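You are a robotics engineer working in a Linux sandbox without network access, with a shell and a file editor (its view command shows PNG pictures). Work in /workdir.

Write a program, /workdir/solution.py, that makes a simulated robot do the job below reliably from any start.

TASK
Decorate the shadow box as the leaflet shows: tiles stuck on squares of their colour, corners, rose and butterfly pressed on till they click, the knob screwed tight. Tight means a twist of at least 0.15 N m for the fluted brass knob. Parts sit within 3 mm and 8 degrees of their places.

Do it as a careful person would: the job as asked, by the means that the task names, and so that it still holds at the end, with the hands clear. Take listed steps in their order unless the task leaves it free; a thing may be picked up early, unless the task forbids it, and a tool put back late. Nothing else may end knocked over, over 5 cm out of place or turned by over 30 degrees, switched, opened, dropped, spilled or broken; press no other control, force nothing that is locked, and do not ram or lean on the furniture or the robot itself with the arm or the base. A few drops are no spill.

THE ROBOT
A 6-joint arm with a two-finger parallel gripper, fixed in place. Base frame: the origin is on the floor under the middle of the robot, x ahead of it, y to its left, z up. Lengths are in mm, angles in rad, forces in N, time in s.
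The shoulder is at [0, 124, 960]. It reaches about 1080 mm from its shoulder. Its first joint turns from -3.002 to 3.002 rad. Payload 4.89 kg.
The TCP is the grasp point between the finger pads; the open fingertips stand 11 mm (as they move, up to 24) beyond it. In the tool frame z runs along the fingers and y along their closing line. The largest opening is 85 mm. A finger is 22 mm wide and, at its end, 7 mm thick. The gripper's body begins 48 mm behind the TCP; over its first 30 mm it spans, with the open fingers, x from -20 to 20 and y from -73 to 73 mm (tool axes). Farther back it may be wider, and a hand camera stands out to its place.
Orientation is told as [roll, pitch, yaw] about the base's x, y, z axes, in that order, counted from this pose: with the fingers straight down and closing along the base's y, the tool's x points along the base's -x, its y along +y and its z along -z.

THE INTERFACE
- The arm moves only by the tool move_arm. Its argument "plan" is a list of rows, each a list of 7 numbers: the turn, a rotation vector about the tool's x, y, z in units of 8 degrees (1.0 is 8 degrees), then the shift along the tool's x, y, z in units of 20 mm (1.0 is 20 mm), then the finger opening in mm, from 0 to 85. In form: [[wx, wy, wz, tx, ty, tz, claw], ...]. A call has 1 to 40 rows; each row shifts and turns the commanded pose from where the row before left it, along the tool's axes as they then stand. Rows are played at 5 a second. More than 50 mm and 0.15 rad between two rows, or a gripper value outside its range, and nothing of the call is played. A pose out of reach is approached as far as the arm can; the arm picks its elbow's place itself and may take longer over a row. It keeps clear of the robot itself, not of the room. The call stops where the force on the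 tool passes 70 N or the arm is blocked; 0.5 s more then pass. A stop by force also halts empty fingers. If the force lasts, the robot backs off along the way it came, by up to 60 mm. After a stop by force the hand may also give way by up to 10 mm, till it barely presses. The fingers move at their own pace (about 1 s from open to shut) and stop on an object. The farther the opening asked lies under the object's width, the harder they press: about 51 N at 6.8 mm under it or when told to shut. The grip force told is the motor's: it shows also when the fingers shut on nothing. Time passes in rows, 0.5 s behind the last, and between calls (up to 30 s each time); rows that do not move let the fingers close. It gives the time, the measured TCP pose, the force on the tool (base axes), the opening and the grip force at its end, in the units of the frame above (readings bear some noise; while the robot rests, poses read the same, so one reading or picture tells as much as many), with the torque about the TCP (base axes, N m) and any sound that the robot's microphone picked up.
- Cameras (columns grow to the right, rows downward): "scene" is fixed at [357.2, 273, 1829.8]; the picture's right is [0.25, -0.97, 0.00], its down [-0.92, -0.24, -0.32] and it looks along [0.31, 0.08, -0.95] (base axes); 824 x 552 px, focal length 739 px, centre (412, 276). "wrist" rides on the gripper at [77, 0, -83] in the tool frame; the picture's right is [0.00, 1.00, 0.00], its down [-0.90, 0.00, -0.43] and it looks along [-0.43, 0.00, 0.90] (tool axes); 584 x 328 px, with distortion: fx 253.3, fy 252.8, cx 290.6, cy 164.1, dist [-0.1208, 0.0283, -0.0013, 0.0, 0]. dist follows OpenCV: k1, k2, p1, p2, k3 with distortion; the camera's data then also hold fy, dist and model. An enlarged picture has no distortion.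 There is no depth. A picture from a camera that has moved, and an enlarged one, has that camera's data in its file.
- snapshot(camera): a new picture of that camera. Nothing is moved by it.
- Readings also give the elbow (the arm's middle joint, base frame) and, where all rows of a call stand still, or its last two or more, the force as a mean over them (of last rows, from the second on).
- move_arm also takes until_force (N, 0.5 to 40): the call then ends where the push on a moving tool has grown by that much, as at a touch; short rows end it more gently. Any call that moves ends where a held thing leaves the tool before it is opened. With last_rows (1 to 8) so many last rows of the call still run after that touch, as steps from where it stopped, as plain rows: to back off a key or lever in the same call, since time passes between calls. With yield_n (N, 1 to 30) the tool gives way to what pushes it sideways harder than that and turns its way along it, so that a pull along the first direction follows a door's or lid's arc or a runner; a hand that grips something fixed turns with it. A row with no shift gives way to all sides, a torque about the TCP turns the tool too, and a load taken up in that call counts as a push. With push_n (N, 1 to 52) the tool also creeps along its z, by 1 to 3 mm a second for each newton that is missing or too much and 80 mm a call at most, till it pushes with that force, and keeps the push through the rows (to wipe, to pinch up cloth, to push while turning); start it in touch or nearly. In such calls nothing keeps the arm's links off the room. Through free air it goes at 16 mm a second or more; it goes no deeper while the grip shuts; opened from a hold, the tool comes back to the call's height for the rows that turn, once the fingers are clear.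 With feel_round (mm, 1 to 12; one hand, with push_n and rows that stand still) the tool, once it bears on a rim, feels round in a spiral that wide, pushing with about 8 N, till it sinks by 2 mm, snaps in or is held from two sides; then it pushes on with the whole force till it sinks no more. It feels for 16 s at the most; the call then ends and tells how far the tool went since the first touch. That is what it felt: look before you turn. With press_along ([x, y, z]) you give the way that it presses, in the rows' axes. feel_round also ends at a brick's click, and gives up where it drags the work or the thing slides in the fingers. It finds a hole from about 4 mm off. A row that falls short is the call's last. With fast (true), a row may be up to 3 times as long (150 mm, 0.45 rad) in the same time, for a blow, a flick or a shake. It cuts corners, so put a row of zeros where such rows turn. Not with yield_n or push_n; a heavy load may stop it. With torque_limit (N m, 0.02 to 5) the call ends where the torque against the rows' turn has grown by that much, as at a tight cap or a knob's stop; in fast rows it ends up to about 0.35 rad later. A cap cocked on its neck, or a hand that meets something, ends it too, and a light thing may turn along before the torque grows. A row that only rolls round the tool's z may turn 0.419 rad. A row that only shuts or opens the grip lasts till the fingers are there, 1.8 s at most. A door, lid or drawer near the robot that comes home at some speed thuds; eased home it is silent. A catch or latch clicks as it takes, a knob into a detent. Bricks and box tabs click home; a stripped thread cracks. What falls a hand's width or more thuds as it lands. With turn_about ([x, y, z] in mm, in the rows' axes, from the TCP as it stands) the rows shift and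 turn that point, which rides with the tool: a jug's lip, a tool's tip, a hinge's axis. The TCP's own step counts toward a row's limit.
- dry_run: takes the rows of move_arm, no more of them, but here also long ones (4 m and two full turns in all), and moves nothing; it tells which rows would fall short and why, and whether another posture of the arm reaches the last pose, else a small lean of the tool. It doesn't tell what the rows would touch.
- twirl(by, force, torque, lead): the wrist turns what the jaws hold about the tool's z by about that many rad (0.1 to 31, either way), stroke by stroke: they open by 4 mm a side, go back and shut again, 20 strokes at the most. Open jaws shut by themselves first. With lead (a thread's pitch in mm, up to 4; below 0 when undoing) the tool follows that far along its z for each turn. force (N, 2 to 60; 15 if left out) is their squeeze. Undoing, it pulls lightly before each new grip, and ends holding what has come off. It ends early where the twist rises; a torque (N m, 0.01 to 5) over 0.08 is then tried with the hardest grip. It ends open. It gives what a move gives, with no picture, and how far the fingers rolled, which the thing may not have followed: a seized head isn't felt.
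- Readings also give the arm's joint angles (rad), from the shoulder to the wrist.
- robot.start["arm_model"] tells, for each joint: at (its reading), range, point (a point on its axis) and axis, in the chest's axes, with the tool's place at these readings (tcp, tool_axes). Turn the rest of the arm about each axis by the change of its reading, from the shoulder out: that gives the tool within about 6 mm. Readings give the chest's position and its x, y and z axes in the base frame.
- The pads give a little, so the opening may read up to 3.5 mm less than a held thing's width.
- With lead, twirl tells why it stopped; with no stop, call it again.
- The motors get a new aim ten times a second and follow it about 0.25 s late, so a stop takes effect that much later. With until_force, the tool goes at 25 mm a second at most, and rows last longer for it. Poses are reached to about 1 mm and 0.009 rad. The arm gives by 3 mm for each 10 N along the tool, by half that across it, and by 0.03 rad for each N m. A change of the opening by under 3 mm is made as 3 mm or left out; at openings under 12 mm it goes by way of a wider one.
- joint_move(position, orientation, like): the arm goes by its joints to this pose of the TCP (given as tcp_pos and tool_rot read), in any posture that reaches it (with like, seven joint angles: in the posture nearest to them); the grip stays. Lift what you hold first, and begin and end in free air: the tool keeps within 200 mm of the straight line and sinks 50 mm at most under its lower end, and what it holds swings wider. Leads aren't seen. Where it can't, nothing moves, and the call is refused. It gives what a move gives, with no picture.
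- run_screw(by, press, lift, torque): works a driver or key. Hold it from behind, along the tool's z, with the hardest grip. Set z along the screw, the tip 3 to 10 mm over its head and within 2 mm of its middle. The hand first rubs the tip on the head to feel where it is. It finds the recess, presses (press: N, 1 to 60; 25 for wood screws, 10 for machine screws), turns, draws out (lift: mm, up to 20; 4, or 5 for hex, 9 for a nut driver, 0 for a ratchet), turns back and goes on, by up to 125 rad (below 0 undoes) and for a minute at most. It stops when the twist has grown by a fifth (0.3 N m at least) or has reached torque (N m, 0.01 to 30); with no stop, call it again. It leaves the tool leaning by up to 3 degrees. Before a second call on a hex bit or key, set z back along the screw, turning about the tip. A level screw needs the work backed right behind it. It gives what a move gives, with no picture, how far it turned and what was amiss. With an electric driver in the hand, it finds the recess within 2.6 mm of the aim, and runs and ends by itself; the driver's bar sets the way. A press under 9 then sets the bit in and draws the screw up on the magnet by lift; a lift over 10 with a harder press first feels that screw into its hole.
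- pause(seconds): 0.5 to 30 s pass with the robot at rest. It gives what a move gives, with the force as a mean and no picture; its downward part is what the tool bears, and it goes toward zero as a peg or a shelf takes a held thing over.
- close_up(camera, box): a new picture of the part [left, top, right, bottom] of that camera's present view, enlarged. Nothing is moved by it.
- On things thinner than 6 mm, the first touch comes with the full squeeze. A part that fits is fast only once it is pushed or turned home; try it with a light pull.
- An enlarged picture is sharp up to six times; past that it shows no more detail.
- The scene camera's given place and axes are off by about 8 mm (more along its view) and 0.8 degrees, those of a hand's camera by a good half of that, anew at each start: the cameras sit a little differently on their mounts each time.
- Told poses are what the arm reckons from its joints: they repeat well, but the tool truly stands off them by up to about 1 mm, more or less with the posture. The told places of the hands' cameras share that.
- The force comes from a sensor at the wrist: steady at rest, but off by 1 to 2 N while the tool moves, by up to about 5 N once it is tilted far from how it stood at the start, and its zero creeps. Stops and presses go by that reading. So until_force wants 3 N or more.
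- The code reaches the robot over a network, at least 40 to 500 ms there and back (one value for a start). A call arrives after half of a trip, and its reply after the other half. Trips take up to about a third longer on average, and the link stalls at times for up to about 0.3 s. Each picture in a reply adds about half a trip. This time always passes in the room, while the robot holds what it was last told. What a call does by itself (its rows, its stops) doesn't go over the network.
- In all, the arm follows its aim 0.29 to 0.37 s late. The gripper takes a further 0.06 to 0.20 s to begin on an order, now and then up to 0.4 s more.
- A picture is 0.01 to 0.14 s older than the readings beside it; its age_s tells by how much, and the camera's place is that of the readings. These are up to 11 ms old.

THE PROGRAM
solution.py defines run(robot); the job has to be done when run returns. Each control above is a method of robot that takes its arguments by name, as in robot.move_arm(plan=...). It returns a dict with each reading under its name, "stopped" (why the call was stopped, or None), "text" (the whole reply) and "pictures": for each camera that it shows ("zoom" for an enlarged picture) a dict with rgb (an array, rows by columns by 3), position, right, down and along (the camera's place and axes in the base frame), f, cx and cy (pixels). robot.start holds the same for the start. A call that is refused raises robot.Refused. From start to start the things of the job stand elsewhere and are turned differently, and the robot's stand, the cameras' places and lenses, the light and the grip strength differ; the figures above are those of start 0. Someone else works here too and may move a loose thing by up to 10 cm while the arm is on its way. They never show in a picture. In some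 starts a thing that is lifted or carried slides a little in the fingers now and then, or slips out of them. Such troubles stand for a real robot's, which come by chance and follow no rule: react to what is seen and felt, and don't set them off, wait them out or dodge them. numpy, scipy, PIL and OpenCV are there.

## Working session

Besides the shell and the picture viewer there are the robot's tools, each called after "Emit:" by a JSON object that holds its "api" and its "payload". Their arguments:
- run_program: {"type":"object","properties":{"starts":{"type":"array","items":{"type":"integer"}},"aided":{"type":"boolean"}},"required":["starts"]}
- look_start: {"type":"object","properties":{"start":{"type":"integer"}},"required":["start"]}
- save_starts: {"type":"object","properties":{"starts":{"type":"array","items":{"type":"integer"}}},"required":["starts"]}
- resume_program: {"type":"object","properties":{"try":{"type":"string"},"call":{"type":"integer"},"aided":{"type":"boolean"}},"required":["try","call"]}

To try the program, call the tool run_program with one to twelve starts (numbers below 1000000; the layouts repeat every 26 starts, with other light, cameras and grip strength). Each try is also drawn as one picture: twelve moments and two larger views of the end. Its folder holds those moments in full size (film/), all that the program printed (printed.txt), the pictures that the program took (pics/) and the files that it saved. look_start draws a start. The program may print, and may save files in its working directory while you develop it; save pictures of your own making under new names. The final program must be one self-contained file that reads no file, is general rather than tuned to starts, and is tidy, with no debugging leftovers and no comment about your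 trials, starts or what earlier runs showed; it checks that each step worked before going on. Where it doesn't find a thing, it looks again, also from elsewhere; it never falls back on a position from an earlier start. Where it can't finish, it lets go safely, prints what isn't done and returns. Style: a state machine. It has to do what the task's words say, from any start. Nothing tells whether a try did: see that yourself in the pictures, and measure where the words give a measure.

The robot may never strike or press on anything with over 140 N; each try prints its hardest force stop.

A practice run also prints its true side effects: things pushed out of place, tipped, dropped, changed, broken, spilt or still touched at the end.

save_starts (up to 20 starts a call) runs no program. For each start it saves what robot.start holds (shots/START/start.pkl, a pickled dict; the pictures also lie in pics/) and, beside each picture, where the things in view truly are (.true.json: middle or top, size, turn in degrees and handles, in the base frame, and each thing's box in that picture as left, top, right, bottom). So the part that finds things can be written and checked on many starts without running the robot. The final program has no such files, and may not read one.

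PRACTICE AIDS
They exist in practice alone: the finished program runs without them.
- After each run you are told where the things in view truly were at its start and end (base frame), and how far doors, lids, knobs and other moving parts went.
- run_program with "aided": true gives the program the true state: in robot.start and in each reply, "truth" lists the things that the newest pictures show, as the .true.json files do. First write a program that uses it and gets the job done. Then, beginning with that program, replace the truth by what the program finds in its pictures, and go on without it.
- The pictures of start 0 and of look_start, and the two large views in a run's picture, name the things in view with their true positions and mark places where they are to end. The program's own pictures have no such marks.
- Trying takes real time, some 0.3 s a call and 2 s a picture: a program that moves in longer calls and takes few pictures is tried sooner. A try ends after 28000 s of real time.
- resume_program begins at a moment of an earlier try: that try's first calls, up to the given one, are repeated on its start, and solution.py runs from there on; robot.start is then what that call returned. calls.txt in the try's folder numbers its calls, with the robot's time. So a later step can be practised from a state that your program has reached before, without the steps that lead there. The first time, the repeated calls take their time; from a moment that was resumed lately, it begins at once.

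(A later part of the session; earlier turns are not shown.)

Emit:
{"api": "run_program", "payload": {"starts": [130,132,133,134,135,136,137,138,139,140,142,144], "aided": true}}

```text
start 130: the program ran to its end; ended at 1065 s after 579 calls; force stops 0; side effects: none; picture: runs/024_start130/film.png
truly, at the start (base frame, mm): gessoed shadow box middle [673.0, 339.0, 758.0], turned -92.0 degrees; teal pearl tile middle [536.0, 57.0, 734.0], turned -75.0 degrees; pink pearl tile middle [779.0, 154.0, 743.0], turned 111.0 degrees; teal pearl tile middle [611.0, 66.0, 743.0], turned 127.0 degrees; pink pearl tile middle [810.0, -17.0, 743.0], turned -69.0 degrees; teal pearl tile middle [790.0, 66.0, 743.0], turned -69.0 degrees; pink pearl tile middle [614.0, 10.0, 743.0], turned 95.0 degrees; teal pearl tile middle [679.0, 167.0, 743.0], turned 75.0 degrees; pink pearl tile middle [788.0, 110.0, 743.0], turned 36.0 degrees; teal pearl tile middle [674.0, 81.0, 743.0], turned 56.0 degrees; pink pearl tile middle [768.0, -45.0, 738.0], turned 151.0 degrees; filigree corner middle [615.0, 559.0, 744.0], turned -60.0 degrees; filigree corner middle [606.0, 664.0, 744.0], turned 151.0 degrees; filigree corner middle [741.0, 772.0, 736.0], turned -137.0 degrees; filigree corner middle [559.0, 753.0, 737.0], turned 26.0 degrees; brass keyhole trim middle [795.0, 630.0, 742.0], turned -90.0 degrees
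truly, at the end (base frame, mm): gessoed shadow box middle [673.0, 340.0, 758.0], turned -92.0 degrees; teal pearl tile middle [575.0, 376.0, 770.0], turned -92.0 degrees; pink pearl tile middle [707.0, 441.0, 771.0], turned 88.0 degrees; teal pearl tile middle [611.0, 66.0, 743.0], turned 127.0 degrees; pink pearl tile middle [810.0, -16.0, 743.0], turned -69.0 degrees; teal pearl tile middle [571.0, 374.0, 780.0], turned -93.0 degrees; pink pearl tile middle [577.0, 417.0, 779.0], turned -1.0 degrees; teal pearl tile middle [569.0, 314.0, 770.0], turned 88.0 degrees; pink pearl tile middle [578.0, 414.0, 770.0], turned -1.0 degrees; teal pearl tile middle [737.0, 440.0, 771.0], turned 88.0 degrees; pink pearl tile middle [664.0, 570.0, 742.0], turned 178.0 degrees; filigree corner middle [615.0, 558.0, 744.0], turned -59.0 degrees; filigree corner middle [606.0, 664.0, 744.0], turned 151.0 degrees; filigree corner middle [741.0, 772.0, 736.0], turned -137.0 degrees; filigree corner middle [559.0, 753.0, 737.0], turned 26.0 degrees; brass keyhole trim middle [794.0, 630.0, 742.0], turned -90.0 degrees
CHECK: the pink tile does not sit in its place
CHECK: the pink tile does not sit in its place
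CHECK: the pink tile does not sit in its place
CHECK: the teal tile does not sit in its place
PRESS: the teal tile stands too high
FASTEN: the arm did not get there (it fell short)
RECOVER: the arm did not get there (it fell short)
FASTEN: the arm did not get there (it fell short)
RECOVER: the arm did not get there (it fell short)
FASTEN: the arm did not get there (it fell short)
RECOVER: the arm did not get there (it fell short)
FASTEN: the arm did not get there (it fell short)
RECOVER: the arm did not get there (it fell short)
FASTEN: the arm did not get there (it fell short)
RECOVER: the arm did not get there (it fell short)
FASTEN: the arm did not get there (it fell short)
RECOVER: the arm did not get there (it fell short)
FASTEN: the arm did not get there (it fell short)
RECOVER: the arm did not get there (it fell short)
FASTEN: the arm did not get there (it fell short)
RECOVER: the arm did not get there (it fell short)
FASTEN: the arm did not get there (it fell short)
RECOVER: the arm did not get there (it fell short)
Not done: teal tile, pink tile, teal tile, pink tile, teal tile, pink tile, pink tile, corner, corner, corner, corner, keyhole trim, knob, rose, butterfly.
SCORE ['teal 80.8/-0/0', 'pink 60.2/-0/0', 'teal 60.3/-0/0', 'pink 11.7/-1/1', 'teal 4.4/-0/0', 'pink 70.6/-1/1', 'pink 130.5/-1/1', 'corn 122.4/-33/0', 'corn 320.9/57/0', 'corn 360.5/147/0', 'corn 204.8/-123/0', 'keyh 295.6/-2/0', 'knob unseen', 'rose unseen', 'butterfly unseen']

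start 132: the program ran to its end; ended at 1665 s after 755 calls; force stops 0; side effects: none; picture: runs/024_start132/film.png
truly, at the start (base frame, mm): gessoed shadow box middle [563.0, 370.0, 758.0], turned -87.0 degrees; teal pearl tile middle [638.0, 115.0, 743.0], turned -120.0 degrees; pink pearl tile middle [679.0, 162.0, 743.0], turned 87.0 degrees; teal pearl tile middle [750.0, 77.0, 734.0], turned -108.0 degrees; pink pearl tile middle [699.0, 101.0, 743.0], turned -107.0 degrees; teal pearl tile middle [466.0, -11.0, 743.0], turned -14.0 degrees; pink pearl tile middle [691.0, -4.0, 743.0], turned -69.0 degrees; teal pearl tile middle [557.0, 183.0, 739.0], turned 154.0 degrees; pink pearl tile middle [444.0, 150.0, 740.0], turned 0.0 degrees; teal pearl tile middle [599.0, -28.0, 743.0], turned -134.0 degrees; pink pearl tile middle [701.0, 59.0, 743.0], turned 164.0 degrees; filigree corner middle [630.0, 782.0, 736.0], turned 45.0 degrees; filigree corner middle [562.0, 696.0, 744.0], turned 96.0 degrees; filigree corner middle [428.0, 562.0, 740.0], turned 173.0 degrees; filigree corner middle [500.0, 609.0, 744.0], turned -168.0 degrees; brass keyhole trim middle [757.0, 664.0, 739.0], turned 144.0 degrees
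truly, at the end (base frame, mm): gessoed shadow box middle [561.0, 371.0, 758.0], turned -87.0 degrees; teal pearl tile middle [616.0, 477.0, 770.0], turned -87.0 degrees; pink pearl tile middle [459.0, 367.0, 770.0], turned 93.0 degrees; teal pearl tile middle [459.0, 336.0, 770.0], turned 3.0 degrees; pink pearl tile middle [461.0, 307.0, 771.0], turned -88.0 degrees; teal pearl tile middle [557.0, 474.0, 770.0], turned 2.0 degrees; pink pearl tile middle [456.0, 426.0, 771.0], turned 3.0 degrees; teal pearl tile middle [458.0, 396.0, 771.0], turned -177.0 degrees; pink pearl tile middle [526.0, 473.0, 770.0], turned 2.0 degrees; teal pearl tile middle [496.0, 472.0, 771.0], turned -87.0 degrees; pink pearl tile middle [586.0, 475.0, 771.0], turned -177.0 degrees; filigree corner middle [464.0, 264.0, 772.0], turned 2.0 degrees; filigree corner middle [668.0, 274.0, 772.0], turned 89.0 degrees; filigree corner middle [658.0, 477.0, 772.0], turned -176.0 degrees; filigree corner middle [455.0, 468.0, 772.0], turned -87.0 degrees; brass keyhole trim middle [664.0, 376.0, 770.0], turned -87.0 degrees
FIND_BOX: the boards do not show
PICK: the fingers did not get the keyhole trim
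PRESS: the knob stands too high
PICK: no knob lies where one seemed to
PICK: no knob lies where one seemed to
PICK: no knob lies where one seemed to
PICK: no knob lies where one seemed to
No knob is to be found.
Not done: knob, rose, butterfly.
SCORE ['knob unseen', 'rose unseen', 'butterfly unseen']

start 133: the program ran to its end; ended at 1648 s after 706 calls; force stops 0; side effects: none; picture: runs/024_start133/film.png
truly, at the start (base frame, mm): gessoed shadow box middle [620.0, 356.0, 758.0], turned -86.0 degrees; teal pearl tile middle [738.0, 121.0, 743.0], turned -102.0 degrees; pink pearl tile middle [714.0, 182.0, 739.0], turned -117.0 degrees; teal pearl tile middle [791.0, -6.0, 734.0], turned 91.0 degrees; pink pearl tile middle [522.0, 16.0, 743.0], turned -151.0 degrees; teal pearl tile middle [660.0, -40.0, 739.0], turned -114.0 degrees; pink pearl tile middle [605.0, 70.0, 743.0], turned 47.0 degrees; teal pearl tile middle [650.0, 122.0, 743.0], turned -90.0 degrees; pink pearl tile middle [646.0, 185.0, 738.0], turned 48.0 degrees; teal pearl tile middle [653.0, 20.0, 743.0], turned 162.0 degrees; pink pearl tile middle [792.0, 95.0, 739.0], turned -157.0 degrees; filigree corner middle [659.0, 556.0, 744.0], turned -158.0 degrees; filigree corner middle [539.0, 627.0, 744.0], turned 0.0 degrees; filigree corner middle [593.0, 699.0, 744.0], turned 90.0 degrees; filigree corner middle [566.0, 788.0, 736.0], turned -22.0 degrees; brass keyhole trim middle [789.0, 699.0, 741.0], turned 167.0 degrees
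truly, at the end (base frame, mm): gessoed shadow box middle [620.0, 356.0, 758.0], turned -86.0 degrees; teal pearl tile middle [613.0, 458.0, 771.0], turned -86.0 degrees; pink pearl tile middle [583.0, 457.0, 770.0], turned -176.0 degrees; teal pearl tile middle [519.0, 319.0, 770.0], turned -176.0 degrees; pink pearl tile middle [643.0, 461.0, 770.0], turned -176.0 degrees; teal pearl tile middle [553.0, 454.0, 771.0], turned 4.0 degrees; pink pearl tile middle [521.0, 289.0, 771.0], turned 94.0 degrees; teal pearl tile middle [515.0, 379.0, 770.0], turned -86.0 degrees; pink pearl tile middle [514.0, 409.0, 770.0], turned 94.0 degrees; teal pearl tile middle [673.0, 463.0, 770.0], turned -176.0 degrees; pink pearl tile middle [517.0, 349.0, 771.0], turned -86.0 degrees; filigree corner middle [714.0, 465.0, 772.0], turned -175.0 degrees; filigree corner middle [525.0, 247.0, 772.0], turned 3.0 degrees; filigree corner middle [729.0, 262.0, 772.0], turned 92.0 degrees; filigree corner middle [511.0, 450.0, 772.0], turned -85.0 degrees; brass keyhole trim middle [723.0, 363.0, 770.0], turned -86.0 degrees
PICK: the fingers did not get the keyhole trim
The box is decorated.
SCORE ['knob unseen', 'rose unseen', 'butterfly unseen']

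start 134: the program ran to its end; ended at 1686 s after 742 calls; force stops 0; side effects: none; picture: runs/024_start134/film.png
truly, at the start (base frame, mm): gessoed shadow box middle [552.0, -410.0, 758.0], turned -135.0 degrees; teal pearl tile middle [305.0, -489.0, 743.0], turned -155.0 degrees; pink pearl tile middle [389.0, -543.0, 743.0], turned -161.0 degrees; teal pearl tile middle [430.0, -707.0, 743.0], turned -176.0 degrees; pink pearl tile middle [375.0, -623.0, 743.0], turned 81.0 degrees; teal pearl tile middle [334.0, -646.0, 743.0], turned -180.0 degrees; pink pearl tile middle [280.0, -653.0, 743.0], turned 44.0 degrees; teal pearl tile middle [490.0, -636.0, 743.0], turned 159.0 degrees; pink pearl tile middle [416.0, -509.0, 734.0], turned -42.0 degrees; teal pearl tile middle [305.0, -712.0, 740.0], turned 106.0 degrees; pink pearl tile middle [403.0, -751.0, 743.0], turned 71.0 degrees; filigree corner middle [670.0, -241.0, 744.0], turned 145.0 degrees; filigree corner middle [646.0, -116.0, 743.0], turned -29.0 degrees; filigree corner middle [748.0, -31.0, 737.0], turned 28.0 degrees; filigree corner middle [817.0, -88.0, 736.0], turned -131.0 degrees; brass keyhole trim middle [880.0, -302.0, 741.0], turned 22.0 degrees
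truly, at the end (base frame, mm): gessoed shadow box middle [503.0, -359.0, 758.0], turned -135.0 degrees; teal pearl tile middle [619.0, -328.0, 770.0], turned -135.0 degrees; pink pearl tile middle [472.0, -244.0, 771.0], turned -135.0 degrees; teal pearl tile middle [576.0, -287.0, 771.0], turned -134.0 degrees; pink pearl tile middle [555.0, -266.0, 770.0], turned 135.0 degrees; teal pearl tile middle [409.0, -308.0, 770.0], turned 135.0 degrees; pink pearl tile middle [430.0, -287.0, 770.0], turned 45.0 degrees; teal pearl tile middle [533.0, -244.0, 771.0], turned 135.0 degrees; pink pearl tile middle [597.0, -307.0, 770.0], turned 45.0 degrees; teal pearl tile middle [452.0, -265.0, 770.0], turned 135.0 degrees; pink pearl tile middle [387.0, -329.0, 771.0], turned 135.0 degrees; filigree corner middle [647.0, -358.0, 772.0], turned 135.0 degrees; filigree corner middle [504.0, -503.0, 772.0], turned 45.0 degrees; filigree corner middle [359.0, -360.0, 772.0], turned -46.0 degrees; filigree corner middle [502.0, -215.0, 772.0], turned -134.0 degrees; brass keyhole trim middle [577.0, -431.0, 770.0], turned -135.0 degrees
PRESS: the knob stands too high
PICK: no knob lies where one seemed to
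PICK: no knob lies where one seemed to
PICK: no knob lies where one seemed to
PICK: no knob lies where one seemed to
PICK: no knob lies where one seemed to
PICK: no knob lies where one seemed to
PICK: no knob lies where one seemed to
PICK: no knob lies where one seemed to
No knob is to be found.
Not done: knob, rose, butterfly.
SCORE ['knob unseen', 'rose unseen', 'butterfly unseen']

start 135: the program ran to its end; ended at 1498 s after 666 calls; force stops 0; side effects: none; picture: runs/024_start135/film.png
truly, at the start (base frame, mm): gessoed shadow box middle [630.0, 350.0, 758.0], turned -90.0 degrees; teal pearl tile middle [746.0, 156.0, 743.0], turned -82.0 degrees; pink pearl tile middle [495.0, 132.0, 741.0], turned -26.0 degrees; teal pearl tile middle [762.0, -30.0, 742.0], turned 6.0 degrees; pink pearl tile middle [665.0, 11.0, 743.0], turned 100.0 degrees; teal pearl tile middle [575.0, -17.0, 743.0], turned -160.0 degrees; pink pearl tile middle [543.0, 45.0, 743.0], turned -176.0 degrees; teal pearl tile middle [627.0, 150.0, 743.0], turned 88.0 degrees; pink pearl tile middle [570.0, 166.0, 743.0], turned -60.0 degrees; teal pearl tile middle [638.0, 91.0, 743.0], turned 50.0 degrees; pink pearl tile middle [709.0, -35.0, 741.0], turned 49.0 degrees; filigree corner middle [582.0, 766.0, 736.0], turned -169.0 degrees; filigree corner middle [533.0, 553.0, 744.0], turned -84.0 degrees; filigree corner middle [503.0, 738.0, 742.0], turned -73.0 degrees; filigree corner middle [593.0, 613.0, 744.0], turned 180.0 degrees; brass keyhole trim middle [781.0, 647.0, 742.0], turned 177.0 degrees
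truly, at the end (base frame, mm): gessoed shadow box middle [630.0, 350.0, 758.0], turned -90.0 degrees; teal pearl tile middle [526.0, 380.0, 771.0], turned -90.0 degrees; pink pearl tile middle [526.0, 351.0, 770.0], turned 90.0 degrees; teal pearl tile middle [570.0, 453.0, 770.0], turned 0.0 degrees; pink pearl tile middle [600.0, 453.0, 770.0], turned 90.0 degrees; teal pearl tile middle [630.0, 453.0, 771.0], turned 180.0 degrees; pink pearl tile middle [526.0, 410.0, 771.0], turned -90.0 degrees; teal pearl tile middle [527.0, 320.0, 771.0], turned 90.0 degrees; pink pearl tile middle [660.0, 453.0, 770.0], turned -90.0 degrees; teal pearl tile middle [689.0, 453.0, 770.0], turned 90.0 degrees; pink pearl tile middle [527.0, 289.0, 770.0], turned -180.0 degrees; filigree corner middle [732.0, 452.0, 772.0], turned -180.0 degrees; filigree corner middle [528.0, 247.0, 772.0], turned -5.0 degrees; filigree corner middle [528.0, 452.0, 772.0], turned -89.0 degrees; filigree corner middle [732.0, 248.0, 772.0], turned 89.0 degrees; brass keyhole trim middle [733.0, 350.0, 770.0], turned -90.0 degrees
PRESS: the knob stands too high
No knob is to be found.
Not done: knob, rose, butterfly.
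SCORE ['corn 0.9/5/0', 'knob unseen', 'rose unseen', 'butterfly unseen']

start 136: the program ran to its end; ended at 820 s after 416 calls; force stops 0; side effects: none; picture: runs/024_start136/film.png
truly, at the start (base frame, mm): gessoed shadow box middle [672.0, 355.0, 758.0], turned -90.0 degrees; teal pearl tile middle [570.0, 161.0, 743.0], turned -64.0 degrees; pink pearl tile middle [745.0, 180.0, 739.0], turned 119.0 degrees; teal pearl tile middle [793.0, 49.0, 743.0], turned -57.0 degrees; pink pearl tile middle [801.0, -28.0, 743.0], turned -137.0 degrees; teal pearl tile middle [751.0, -44.0, 734.0], turned -77.0 degrees; pink pearl tile middle [692.0, -11.0, 743.0], turned 125.0 degrees; teal pearl tile middle [551.0, 16.0, 743.0], turned 147.0 degrees; pink pearl tile middle [678.0, 167.0, 742.0], turned -90.0 degrees; teal pearl tile middle [847.0, 93.0, 734.0], turned 171.0 degrees; pink pearl tile middle [595.0, -14.0, 743.0], turned -127.0 degrees; filigree corner middle [561.0, 753.0, 741.0], turned -20.0 degrees; filigree corner middle [589.0, 627.0, 744.0], turned 0.0 degrees; filigree corner middle [698.0, 790.0, 736.0], turned 56.0 degrees; filigree corner middle [573.0, 556.0, 744.0], turned -54.0 degrees; brass keyhole trim middle [846.0, 690.0, 740.0], turned -33.0 degrees
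truly, at the end (base frame, mm): gessoed shadow box middle [671.0, 355.0, 758.0], turned -90.0 degrees; teal pearl tile middle [612.0, 458.0, 771.0], turned -90.0 degrees; pink pearl tile middle [569.0, 355.0, 770.0], turned -180.0 degrees; teal pearl tile middle [731.0, 459.0, 770.0], turned -90.0 degrees; pink pearl tile middle [700.0, 459.0, 770.0], turned -89.0 degrees; teal pearl tile middle [671.0, 458.0, 770.0], turned 0.0 degrees; pink pearl tile middle [641.0, 459.0, 771.0], turned -180.0 degrees; teal pearl tile middle [569.0, 385.0, 770.0], turned -90.0 degrees; pink pearl tile middle [569.0, 294.0, 771.0], turned -90.0 degrees; teal pearl tile middle [847.0, 93.0, 734.0], turned 171.0 degrees; pink pearl tile middle [567.0, 415.0, 771.0], turned -89.0 degrees; filigree corner middle [561.0, 753.0, 741.0], turned -20.0 degrees; filigree corner middle [589.0, 627.0, 744.0], turned 0.0 degrees; filigree corner middle [698.0, 790.0, 736.0], turned 56.0 degrees; filigree corner middle [573.0, 556.0, 744.0], turned -54.0 degrees; brass keyhole trim middle [846.0, 690.0, 740.0], turned -33.0 degrees
PICK: the fingers cannot get at the teal tile
PICK: the fingers cannot get at the teal tile
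PICK: the fingers cannot get at the teal tile
PICK: the fingers cannot get at the teal tile
No teal tile is to be found.
Not done: teal tile, corner, corner, corner, corner, keyhole trim, knob, rose, butterfly.
SCORE ['teal 59.8/-0/0', 'corn 102.6/-36/0', 'corn 304.1/54/0', 'corn 364.2/144/0', 'corn 225.1/-126/0', 'keyh 344.1/-57/7', 'knob unseen', 'rose unseen', 'butterfly unseen']

start 137: the program ran to its end; ended at 825 s after 433 calls; force stops 0; side effects: none; picture: runs/024_start137/film.png
truly, at the start (base frame, mm): gessoed shadow box middle [542.0, -301.0, 758.0], turned -136.0 degrees; teal pearl tile middle [338.0, -366.0, 738.0], turned -117.0 degrees; pink pearl tile middle [499.0, -623.0, 734.0], turned -54.0 degrees; teal pearl tile middle [200.0, -547.0, 739.0], turned 177.0 degrees; pink pearl tile middle [323.0, -600.0, 743.0], turned -143.0 degrees; teal pearl tile middle [335.0, -479.0, 743.0], turned 104.0 degrees; pink pearl tile middle [318.0, -662.0, 734.0], turned -55.0 degrees; teal pearl tile middle [481.0, -517.0, 741.0], turned -74.0 degrees; pink pearl tile middle [427.0, -484.0, 743.0], turned -131.0 degrees; teal pearl tile middle [248.0, -582.0, 740.0], turned 23.0 degrees; pink pearl tile middle [266.0, -485.0, 743.0], turned -167.0 degrees; filigree corner middle [715.0, 0.0, 744.0], turned -11.0 degrees; filigree corner middle [604.0, -91.0, 742.0], turned -55.0 degrees; filigree corner middle [830.0, -11.0, 736.0], turned -24.0 degrees; filigree corner middle [711.0, -127.0, 744.0], turned 135.0 degrees; brass keyhole trim middle [831.0, -223.0, 742.0], turned -135.0 degrees
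truly, at the end (base frame, mm): gessoed shadow box middle [541.0, -301.0, 758.0], turned -136.0 degrees; teal pearl tile middle [573.0, -186.0, 770.0], turned -46.0 degrees; pink pearl tile middle [499.0, -623.0, 734.0], turned -54.0 degrees; teal pearl tile middle [491.0, -207.0, 771.0], turned -47.0 degrees; pink pearl tile middle [637.0, -252.0, 771.0], turned -136.0 degrees; teal pearl tile middle [449.0, -247.0, 770.0], turned 134.0 degrees; pink pearl tile middle [428.0, -268.0, 770.0], turned -46.0 degrees; teal pearl tile middle [657.0, -273.0, 770.0], turned -137.0 degrees; pink pearl tile middle [513.0, -185.0, 771.0], turned -137.0 degrees; teal pearl tile middle [615.0, -230.0, 770.0], turned 133.0 degrees; pink pearl tile middle [594.0, -208.0, 770.0], turned -136.0 degrees; filigree corner middle [715.0, 0.0, 744.0], turned -11.0 degrees; filigree corner middle [604.0, -91.0, 742.0], turned -55.0 degrees; filigree corner middle [830.0, -11.0, 736.0], turned -24.0 degrees; filigree corner middle [711.0, -127.0, 744.0], turned 135.0 degrees; brass keyhole trim middle [831.0, -223.0, 742.0], turned -135.0 degrees
PICK: the fingers cannot get at the pink tile
PICK: the fingers met something on the way to the pink tile
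PICK: the fingers cannot get at the pink tile
PICK: the fingers cannot get at the pink tile
PICK: the fingers cannot get at the pink tile
No pink tile is to be found.
Not done: pink tile, corner, corner, corner, corner, keyhole trim, knob, rose, butterfly.
SCORE ['pink 59.2/-0/0', 'corn 93.4/-81/15', 'corn 293.9/9/15', 'corn 361.6/99/15', 'corn 181.7/-1/0', 'keyh 268.4/-1/0', 'knob unseen', 'rose unseen', 'butterfly unseen']

start 138: the program ran to its end; ended at 1290 s after 683 calls; force stops 0; side effects: none; picture: runs/024_start138/film.png
truly, at the start (base frame, mm): gessoed shadow box middle [484.0, 441.0, 758.0], turned -47.0 degrees; teal pearl tile middle [668.0, 375.0, 743.0], turned -25.0 degrees; pink pearl tile middle [631.0, 347.0, 743.0], turned 4.0 degrees; teal pearl tile middle [716.0, 264.0, 743.0], turned 172.0 degrees; pink pearl tile middle [680.0, 143.0, 742.0], turned 139.0 degrees; teal pearl tile middle [687.0, 315.0, 743.0], turned 1.0 degrees; pink pearl tile middle [805.0, 341.0, 743.0], turned 22.0 degrees; teal pearl tile middle [601.0, 186.0, 743.0], turned 33.0 degrees; pink pearl tile middle [552.0, 216.0, 740.0], turned 26.0 degrees; teal pearl tile middle [773.0, 372.0, 743.0], turned -58.0 degrees; pink pearl tile middle [793.0, 426.0, 734.0], turned 136.0 degrees; filigree corner middle [179.0, 653.0, 744.0], turned -45.0 degrees; filigree corner middle [221.0, 612.0, 744.0], turned 45.0 degrees; filigree corner middle [264.0, 571.0, 744.0], turned 45.0 degrees; filigree corner middle [92.0, 717.0, 736.0], turned 121.0 degrees; brass keyhole trim middle [349.0, 817.0, 742.0], turned -175.0 degrees
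truly, at the end (base frame, mm): gessoed shadow box middle [483.0, 440.0, 758.0], turned -47.0 degrees; teal pearl tile middle [412.0, 516.0, 770.0], turned 43.0 degrees; pink pearl tile middle [390.0, 495.0, 771.0], turned 43.0 degrees; teal pearl tile middle [369.0, 474.0, 770.0], turned -137.0 degrees; pink pearl tile middle [366.0, 413.0, 770.0], turned -137.0 degrees; teal pearl tile middle [456.0, 555.0, 771.0], turned 43.0 degrees; pink pearl tile middle [407.0, 370.0, 771.0], turned 43.0 degrees; teal pearl tile middle [428.0, 348.0, 771.0], turned -47.0 degrees; pink pearl tile middle [449.0, 326.0, 770.0], turned -47.0 degrees; teal pearl tile middle [387.0, 392.0, 771.0], turned -136.0 degrees; pink pearl tile middle [434.0, 536.0, 770.0], turned 43.0 degrees; filigree corner middle [339.0, 445.0, 772.0], turned -46.0 degrees; filigree corner middle [627.0, 435.0, 772.0], turned 131.0 degrees; filigree corner middle [488.0, 584.0, 772.0], turned -137.0 degrees; filigree corner middle [478.0, 296.0, 772.0], turned 42.0 degrees; brass keyhole trim middle [558.0, 510.0, 770.0], turned -47.0 degrees
CHECK: the teal tile does not sit in its place
The box is decorated.
SCORE ['knob unseen', 'rose unseen', 'butterfly unseen']

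start 139: the program ran to its end; ended at 1483 s after 652 calls; force stops 0; side effects: none; picture: runs/024_start139/film.png
truly, at the start (base frame, mm): gessoed shadow box middle [509.0, 459.0, 758.0], turned -86.0 degrees; teal pearl tile middle [584.0, 254.0, 743.0], turned 15.0 degrees; pink pearl tile middle [502.0, 249.0, 743.0], turned -174.0 degrees; teal pearl tile middle [706.0, 161.0, 734.0], turned 76.0 degrees; pink pearl tile middle [531.0, 153.0, 743.0], turned 47.0 degrees; teal pearl tile middle [578.0, 82.0, 743.0], turned 44.0 degrees; pink pearl tile middle [447.0, 207.0, 743.0], turned -171.0 degrees; teal pearl tile middle [401.0, 242.0, 742.0], turned -1.0 degrees; pink pearl tile middle [410.0, 111.0, 743.0], turned -56.0 degrees; teal pearl tile middle [606.0, 171.0, 743.0], turned 75.0 degrees; pink pearl tile middle [650.0, 88.0, 743.0], turned -114.0 degrees; filigree corner middle [594.0, 681.0, 744.0], turned -55.0 degrees; filigree corner middle [439.0, 727.0, 744.0], turned 0.0 degrees; filigree corner middle [430.0, 869.0, 736.0], turned 152.0 degrees; filigree corner middle [510.0, 731.0, 744.0], turned -171.0 degrees; brass keyhole trim middle [723.0, 753.0, 739.0], turned 3.0 degrees
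truly, at the end (base frame, mm): gessoed shadow box middle [510.0, 459.0, 758.0], turned -86.0 degrees; teal pearl tile middle [561.0, 567.0, 770.0], turned 4.0 degrees; pink pearl tile middle [531.0, 564.0, 770.0], turned -176.0 degrees; teal pearl tile middle [404.0, 481.0, 770.0], turned -176.0 degrees; pink pearl tile middle [472.0, 560.0, 770.0], turned 5.0 degrees; teal pearl tile middle [441.0, 558.0, 771.0], turned 94.0 degrees; pink pearl tile middle [411.0, 391.0, 770.0], turned -86.0 degrees; teal pearl tile middle [409.0, 422.0, 770.0], turned 5.0 degrees; pink pearl tile middle [407.0, 451.0, 770.0], turned 5.0 degrees; teal pearl tile middle [502.0, 562.0, 771.0], turned 94.0 degrees; pink pearl tile middle [401.0, 512.0, 771.0], turned -86.0 degrees; filigree corner middle [400.0, 553.0, 772.0], turned -85.0 degrees; filigree corner middle [416.0, 349.0, 772.0], turned 0.0 degrees; filigree corner middle [619.0, 365.0, 772.0], turned 95.0 degrees; filigree corner middle [604.0, 568.0, 772.0], turned -175.0 degrees; brass keyhole trim middle [613.0, 467.0, 770.0], turned -86.0 degrees
PRESS: the knob stands too high
No knob is to be found.
Not done: knob, rose, butterfly.
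SCORE ['knob unseen', 'rose unseen', 'butterfly unseen']

start 140: the program ran to its end; ended at 1328 s after 688 calls; force stops 0; side effects: none; picture: runs/024_start140/film.png
truly, at the start (base frame, mm): gessoed shadow box middle [553.0, 401.0, 758.0], turned 102.0 degrees; teal pearl tile middle [455.0, 114.0, 740.0], turned -18.0 degrees; pink pearl tile middle [586.0, 215.0, 742.0], turned -69.0 degrees; teal pearl tile middle [582.0, 9.0, 740.0], turned -85.0 degrees; pink pearl tile middle [652.0, 1.0, 734.0], turned -49.0 degrees; teal pearl tile middle [685.0, 127.0, 743.0], turned 91.0 degrees; pink pearl tile middle [516.0, 10.0, 741.0], turned 35.0 degrees; teal pearl tile middle [636.0, 171.0, 743.0], turned -127.0 degrees; pink pearl tile middle [727.0, 162.0, 743.0], turned 73.0 degrees; teal pearl tile middle [731.0, 12.0, 740.0], turned -175.0 degrees; pink pearl tile middle [557.0, 116.0, 743.0], turned -156.0 degrees; filigree corner middle [470.0, 755.0, 744.0], turned 117.0 degrees; filigree corner middle [462.0, 655.0, 744.0], turned 98.0 degrees; filigree corner middle [539.0, 743.0, 744.0], turned 91.0 degrees; filigree corner middle [540.0, 637.0, 744.0], turned 128.0 degrees; brass keyhole trim middle [784.0, 718.0, 738.0], turned 170.0 degrees
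truly, at the end (base frame, mm): gessoed shadow box middle [553.0, 400.0, 758.0], turned 102.0 degrees; teal pearl tile middle [659.0, 392.0, 771.0], turned 11.0 degrees; pink pearl tile middle [544.0, 294.0, 770.0], turned -79.0 degrees; teal pearl tile middle [647.0, 451.0, 770.0], turned 12.0 degrees; pink pearl tile middle [641.0, 480.0, 771.0], turned 101.0 degrees; teal pearl tile middle [573.0, 299.0, 770.0], turned 102.0 degrees; pink pearl tile middle [654.0, 421.0, 771.0], turned -168.0 degrees; teal pearl tile middle [631.0, 312.0, 770.0], turned -79.0 degrees; pink pearl tile middle [665.0, 362.0, 771.0], turned 11.0 degrees; teal pearl tile middle [514.0, 287.0, 770.0], turned -78.0 degrees; pink pearl tile middle [603.0, 306.0, 770.0], turned -169.0 degrees; filigree corner middle [673.0, 321.0, 772.0], turned 98.0 degrees; filigree corner middle [632.0, 521.0, 772.0], turned -169.0 degrees; filigree corner middle [473.0, 280.0, 772.0], turned 11.0 degrees; filigree corner middle [432.0, 480.0, 772.0], turned -80.0 degrees; brass keyhole trim middle [452.0, 380.0, 770.0], turned 102.0 degrees
PICK: the fingers cannot get at the pink tile
PICK: the fingers did not get the keyhole trim
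The box is decorated.
SCORE ['knob unseen', 'rose unseen', 'butterfly unseen']

start 142: the program ran to its end; ended at 1531 s after 668 calls; force stops 0; side effects: none; picture: runs/024_start142/film.png
truly, at the start (base frame, mm): gessoed shadow box middle [570.0, 409.0, 758.0], turned -7.0 degrees; teal pearl tile middle [611.0, 230.0, 739.0], turned -140.0 degrees; pink pearl tile middle [698.0, 232.0, 739.0], turned 12.0 degrees; teal pearl tile middle [653.0, 23.0, 743.0], turned 14.0 degrees; pink pearl tile middle [728.0, 64.0, 743.0], turned -18.0 degrees; teal pearl tile middle [611.0, 51.0, 743.0], turned 94.0 degrees; pink pearl tile middle [604.0, 118.0, 743.0], turned -117.0 degrees; teal pearl tile middle [464.0, 178.0, 743.0], turned -119.0 degrees; pink pearl tile middle [678.0, 162.0, 743.0], turned -69.0 degrees; teal pearl tile middle [705.0, 13.0, 740.0], turned -103.0 degrees; pink pearl tile middle [495.0, 34.0, 743.0], turned 162.0 degrees; filigree corner middle [617.0, 840.0, 736.0], turned -3.0 degrees; filigree corner middle [467.0, 725.0, 744.0], turned 170.0 degrees; filigree corner middle [454.0, 636.0, 746.0], turned -50.0 degrees; filigree corner middle [543.0, 663.0, 744.0], turned 180.0 degrees; brass keyhole trim middle [782.0, 743.0, 734.0], turned 141.0 degrees
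truly, at the end (base frame, mm): gessoed shadow box middle [570.0, 409.0, 758.0], turned -7.0 degrees; teal pearl tile middle [475.0, 481.0, 770.0], turned 173.0 degrees; pink pearl tile middle [464.0, 392.0, 770.0], turned -97.0 degrees; teal pearl tile middle [468.0, 422.0, 771.0], turned 83.0 degrees; pink pearl tile middle [472.0, 451.0, 770.0], turned 82.0 degrees; teal pearl tile middle [527.0, 311.0, 770.0], turned 83.0 degrees; pink pearl tile middle [617.0, 300.0, 771.0], turned -97.0 degrees; teal pearl tile middle [588.0, 303.0, 770.0], turned -97.0 degrees; pink pearl tile middle [498.0, 314.0, 770.0], turned -96.0 degrees; teal pearl tile middle [461.0, 362.0, 770.0], turned 83.0 degrees; pink pearl tile middle [557.0, 307.0, 771.0], turned 173.0 degrees; filigree corner middle [456.0, 320.0, 772.0], turned -7.0 degrees; filigree corner middle [659.0, 296.0, 772.0], turned 82.0 degrees; filigree corner middle [481.0, 523.0, 772.0], turned -96.0 degrees; filigree corner middle [684.0, 498.0, 772.0], turned 173.0 degrees; brass keyhole trim middle [785.0, 747.0, 734.0], turned 153.0 degrees
PICK: the fingers did not get the corner
PICK: the fingers did not get the keyhole trim
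PICK: there is nowhere to look from
PICK: there is nowhere to look from
PICK: there is nowhere to look from
No keyhole trim is to be found.
Not done: keyhole trim, knob, rose, butterfly.
SCORE ['keyh 312.5/-160/0', 'knob unseen', 'rose unseen', 'butterfly unseen']

start 144: the program ran to its end; ended at 1607 s after 738 calls; force stops 0; side effects: none; picture: runs/024_start144/film.png
truly, at the start (base frame, mm): gessoed shadow box middle [510.0, 391.0, 758.0], turned -92.0 degrees; teal pearl tile middle [404.0, 135.0, 743.0], turned 13.0 degrees; pink pearl tile middle [652.0, 193.0, 743.0], turned -68.0 degrees; teal pearl tile middle [591.0, 73.0, 743.0], turned -32.0 degrees; pink pearl tile middle [526.0, 4.0, 734.0], turned 27.0 degrees; teal pearl tile middle [698.0, 122.0, 734.0], turned 7.0 degrees; pink pearl tile middle [415.0, 45.0, 743.0], turned 33.0 degrees; teal pearl tile middle [552.0, 206.0, 743.0], turned 62.0 degrees; pink pearl tile middle [472.0, 216.0, 743.0], turned 168.0 degrees; teal pearl tile middle [537.0, 48.0, 743.0], turned 9.0 degrees; pink pearl tile middle [675.0, 80.0, 743.0], turned 6.0 degrees; filigree corner middle [439.0, 735.0, 744.0], turned -90.0 degrees; filigree corner middle [439.0, 677.0, 744.0], turned 0.0 degrees; filigree corner middle [550.0, 829.0, 736.0], turned -76.0 degrees; filigree corner middle [476.0, 613.0, 744.0], turned 173.0 degrees; brass keyhole trim middle [606.0, 726.0, 742.0], turned 164.0 degrees
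truly, at the end (base frame, mm): gessoed shadow box middle [509.0, 391.0, 758.0], turned -92.0 degrees; teal pearl tile middle [512.0, 495.0, 770.0], turned -1.0 degrees; pink pearl tile middle [541.0, 494.0, 771.0], turned -92.0 degrees; teal pearl tile middle [452.0, 497.0, 770.0], turned -1.0 degrees; pink pearl tile middle [482.0, 496.0, 770.0], turned 89.0 degrees; teal pearl tile middle [405.0, 363.0, 770.0], turned 89.0 degrees; pink pearl tile middle [404.0, 334.0, 770.0], turned 88.0 degrees; teal pearl tile middle [572.0, 492.0, 771.0], turned 88.0 degrees; pink pearl tile middle [407.0, 455.0, 770.0], turned -91.0 degrees; teal pearl tile middle [407.0, 425.0, 771.0], turned 88.0 degrees; pink pearl tile middle [406.0, 394.0, 770.0], turned -1.0 degrees; filigree corner middle [614.0, 491.0, 772.0], turned 178.0 degrees; filigree corner middle [404.0, 292.0, 772.0], turned -1.0 degrees; filigree corner middle [410.0, 496.0, 772.0], turned -91.0 degrees; filigree corner middle [609.0, 287.0, 772.0], turned 88.0 degrees; brass keyhole trim middle [612.0, 389.0, 770.0], turned -92.0 degrees
PRESS: the knob stands too high
PICK: no knob lies where one seemed to
PICK: no knob lies where one seemed to
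PICK: no knob lies where one seemed to
PICK: no knob lies where one seemed to
PICK: no knob lies where one seemed to
PICK: no knob lies where one seemed to
PICK: no knob lies where one seemed to
PICK: no knob lies where one seemed to
No knob is to be found.
Not done: knob, rose, butterfly.
SCORE ['knob unseen', 'rose unseen', 'butterfly unseen']
```

```bash
cd /workdir; grep -h "^real" runs/024_start13[238]/log.txt | sed 's/\([0-9]\)\.[0-9]*/\1/g'; for s in 132 133 134 135 138 139 140 144; do echo == $s; awk '/PICK.*knob/{f=1} f' runs/024_start$s/log.txt | grep "put_on\|twirl\|press_on\|feel_round" | awk '{print} /press_on/{getline; if(/twirl/)print; exit}' | sed "s/{'by': \(-\?[0-9]*\)[^}]*}/\1/; s/the twist at the wrist//; s/fingers rolled//" | cut -c1-190; done
```

```text
real 3094 {'snapshot': 4, 'move_arm': 2247, 'close_up': 195, 'twirl': 472} cpu 146
real 3122 {'snapshot': 1, 'move_arm': 2485, 'close_up': 238, 'twirl': 337} cpu 49
real 2621 {'snapshot': 1, 'move_arm': 2103, 'close_up': 159, 'twirl': 306} cpu 47
== 132
   put_on [0.11 0.12 8.28] F [-0.97 -0.32  4.65]
   #649 twirl 18 z814.3 F [-0.16, 0.18, -0.29] M [-0.05, -0.08, -0.02] w 42.8 : 18.326 | strokes: 7
   #650 twirl 18 z814.0 F [0.52, 0.47, -0.3] M [-0.1, 0.11, -0.03] w 42.8 : 15.708 | strokes: 6
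   #651 twirl 18 z814.2 F [0.35, 0.24, -0.67] M [-0.05, 0.06, -0.02] w 43.9 : 3.944 | strokes: 4 | stopped:  rose to the torque asked for
   press_on 2.41
   #663 twirl -28 z818.5 F [-0.31, 0.25, -0.36] M [-0.01, -0.05, -0.02] w 43.9 : -14.661 | strokes: 6
== 133
   put_on [-0.16  0.41  8.17] F [-0.49 -0.51  5.43]
   #606 twirl 18 z814.6 F [0.24, -0.25, 0.74] M [0.0, 0.07, -0.01] w 44.0 : 18.326 | strokes: 7
   #607 twirl 18 z814.8 F [-0.27, 0.07, 1.41] M [0.0, -0.05, -0.01] w 44.0 : 15.708 | strokes: 6
   #608 twirl 18 z815.0 F [-0.33, -0.5, 1.01] M [0.06, -0.05, 0.0] w 44.0 : 3.508 | strokes: 4 | stopped:  rose to the torque asked for
   press_on 1.89
== 134
   put_on [ 0.25 -0.53  8.11] F [-0.73  0.81  5.99]
   #604 twirl 18 z813.5 F [0.92, -0.15, -0.62] M [0.03, 0.16, 0.02] w 44.1 : 18.5 | strokes: 7
   #605 twirl 18 z812.2 F [0.65, -0.28, -0.99] M [-0.03, 0.09, -0.03] w 44.1 : 15.533 | strokes: 6
   #606 twirl 18 z811.8 F [0.34, -0.29, -0.57] M [0.02, 0.06, 0.0] w 44.1 : 3.683 | strokes: 4 | stopped:  rose to the torque asked for
   press_on 2.53
   #618 twirl -28 z814.0 F [0.86, -0.78, -0.58] M [0.15, 0.1, -0.03] w 43.5 : -15.533 | strokes: 6
== 135
   put_on [0.38 0.04 8.09] F [-0.97 -0.19  5.23]
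   #592 twirl 18 z813.2 F [-0.67, 0.07, 0.39] M [0.01, -0.17, 0.01] w 43.5 : 18.326 | strokes: 7
   #593 twirl 18 z811.7 F [-1.58, -0.47, 0.11] M [0.04, -0.24, 0.01] w 43.5 : 15.708 | strokes: 6
   #594 twirl 18 z811.0 F [-1.53, -0.61, 0.41] M [0.07, -0.23, 0.0] w 43.5 : 3.962 | strokes: 4 | stopped:  rose to the torque asked for
   press_on 2.08
   #606 twirl -28 z815.2 F [-1.4, -0.8, 0.38] M [0.1, -0.21, 0.01] w 42.9 : -14.661 | strokes: 6
== 138
   put_on [-0.43 -0.08  7.97] F [-0.68 -0.23  5.5 ]
   #599 twirl 18 z812.7 F [-0.22, -0.27, -0.15] M [0.03, -0.02, 0.01] w 43.6 : 18.5 | strokes: 7
   #600 twirl 18 z808.9 F [-0.11, -0.15, 0.24] M [0.0, -0.02, -0.01] w 43.6 : 15.708 | strokes: 6
   #601 twirl 18 z808.5 F [-0.33, -0.12, 0.24] M [0.05, -0.04, -0.02] w 42.5 : 3.526 | strokes: 4 | stopped:  rose to the torque asked for
   press_on 1.96
== 139
   put_on [0.63 0.34 7.67] F [-1.03 -0.17  4.92]
   #578 twirl 18 z813.5 F [-0.3, -0.17, -0.06] M [-0.02, -0.06, 0.01] w 43.9 : 18.326 | strokes: 7
   #579 twirl 18 z812.2 F [-0.34, -0.24, -0.19] M [0.02, -0.04, 0.02] w 43.9 : 15.708 | strokes: 6
   #580 twirl 18 z812.2 F [-0.1, -0.4, 0.46] M [0.01, 0.02, 0.01] w 43.9 : 3.526 | strokes: 4 | stopped:  rose to the torque asked for
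   press_on 2.17
   #592 twirl -28 z815.3 F [0.03, -0.43, 0.06] M [0.04, 0.01, 0.0] w 43.9 : -15.533 | strokes: 6
== 140
   put_on [-0.2  -0.23  8.35] F [-0.72 -0.63  6.41]
   #602 twirl 18 z810.8 F [0.13, 0.57, 0.17] M [-0.12, 0.04, -0.05] w 42.8 : 18.326 | strokes: 7
   #603 twirl 18 z807.6 F [0.07, -0.11, -0.65] M [-0.04, 0.01, -0.03] w 43.9 : 15.708 | strokes: 6
   #604 twirl 18 z806.1 F [0.34, 0.6, 0.18] M [-0.12, 0.04, -0.05] w 43.5 : 3.526 | strokes: 4 | stopped:  rose to the torque asked for
   press_on 1.63
== 144
   put_on [0.58 0.2  8.06] F [-0.27 -1.4   6.17]
   #592 twirl 18 z813.5 F [0.09, 0.23, -0.5] M [-0.03, -0.03, 0.02] w 43.6 : 18.326 | strokes: 7
   #593 twirl 18 z812.6 F [0.28, 0.12, -0.66] M [0.03, -0.01, 0.01] w 42.8 : 15.708 | strokes: 6
   #594 twirl 18 z812.7 F [0.1, -0.09, -0.68] M [0.04, 0.0, 0.0] w 42.8 : 3.979 | strokes: 4 | stopped:  rose to the torque asked for
   press_on 2.65
   #605 twirl -28 z815.2 F [-0.19, 0.04, -0.37] M [0.0, -0.09, 0.01] w 43.9 : -11.362 | strokes: 6
```

```bash
cd /workdir; ls; ls runs | tail -20; wc -l src/*.py dev/hook.py
```

```text
__pycache__
dev
pics
runs
shots
solution.py
src
start0
tmp
016_start1
017_start1
018_start1
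019_start1
020_start1
021_start1
022_start1
023_start1
024_start130
024_start132
024_start133
024_start134
024_start135
024_start136
024_start137
024_start138
024_start139
024_start140
024_start142
024_start144
   92 src/10_geometry.py
  145 src/20_kit.py
  185 src/30_arm.py
   97 src/40_pictures.py
  139 src/50_finding.py
  102 src/60_fitting.py
   67 src/65_poses.py
  120 src/70_terrain.py
  190 src/75_planning.py
  187 src/80_eyes.py
  142 src/85_hand.py
  206 src/90_job.py
  117 dev/hook.py
 1789 total
```

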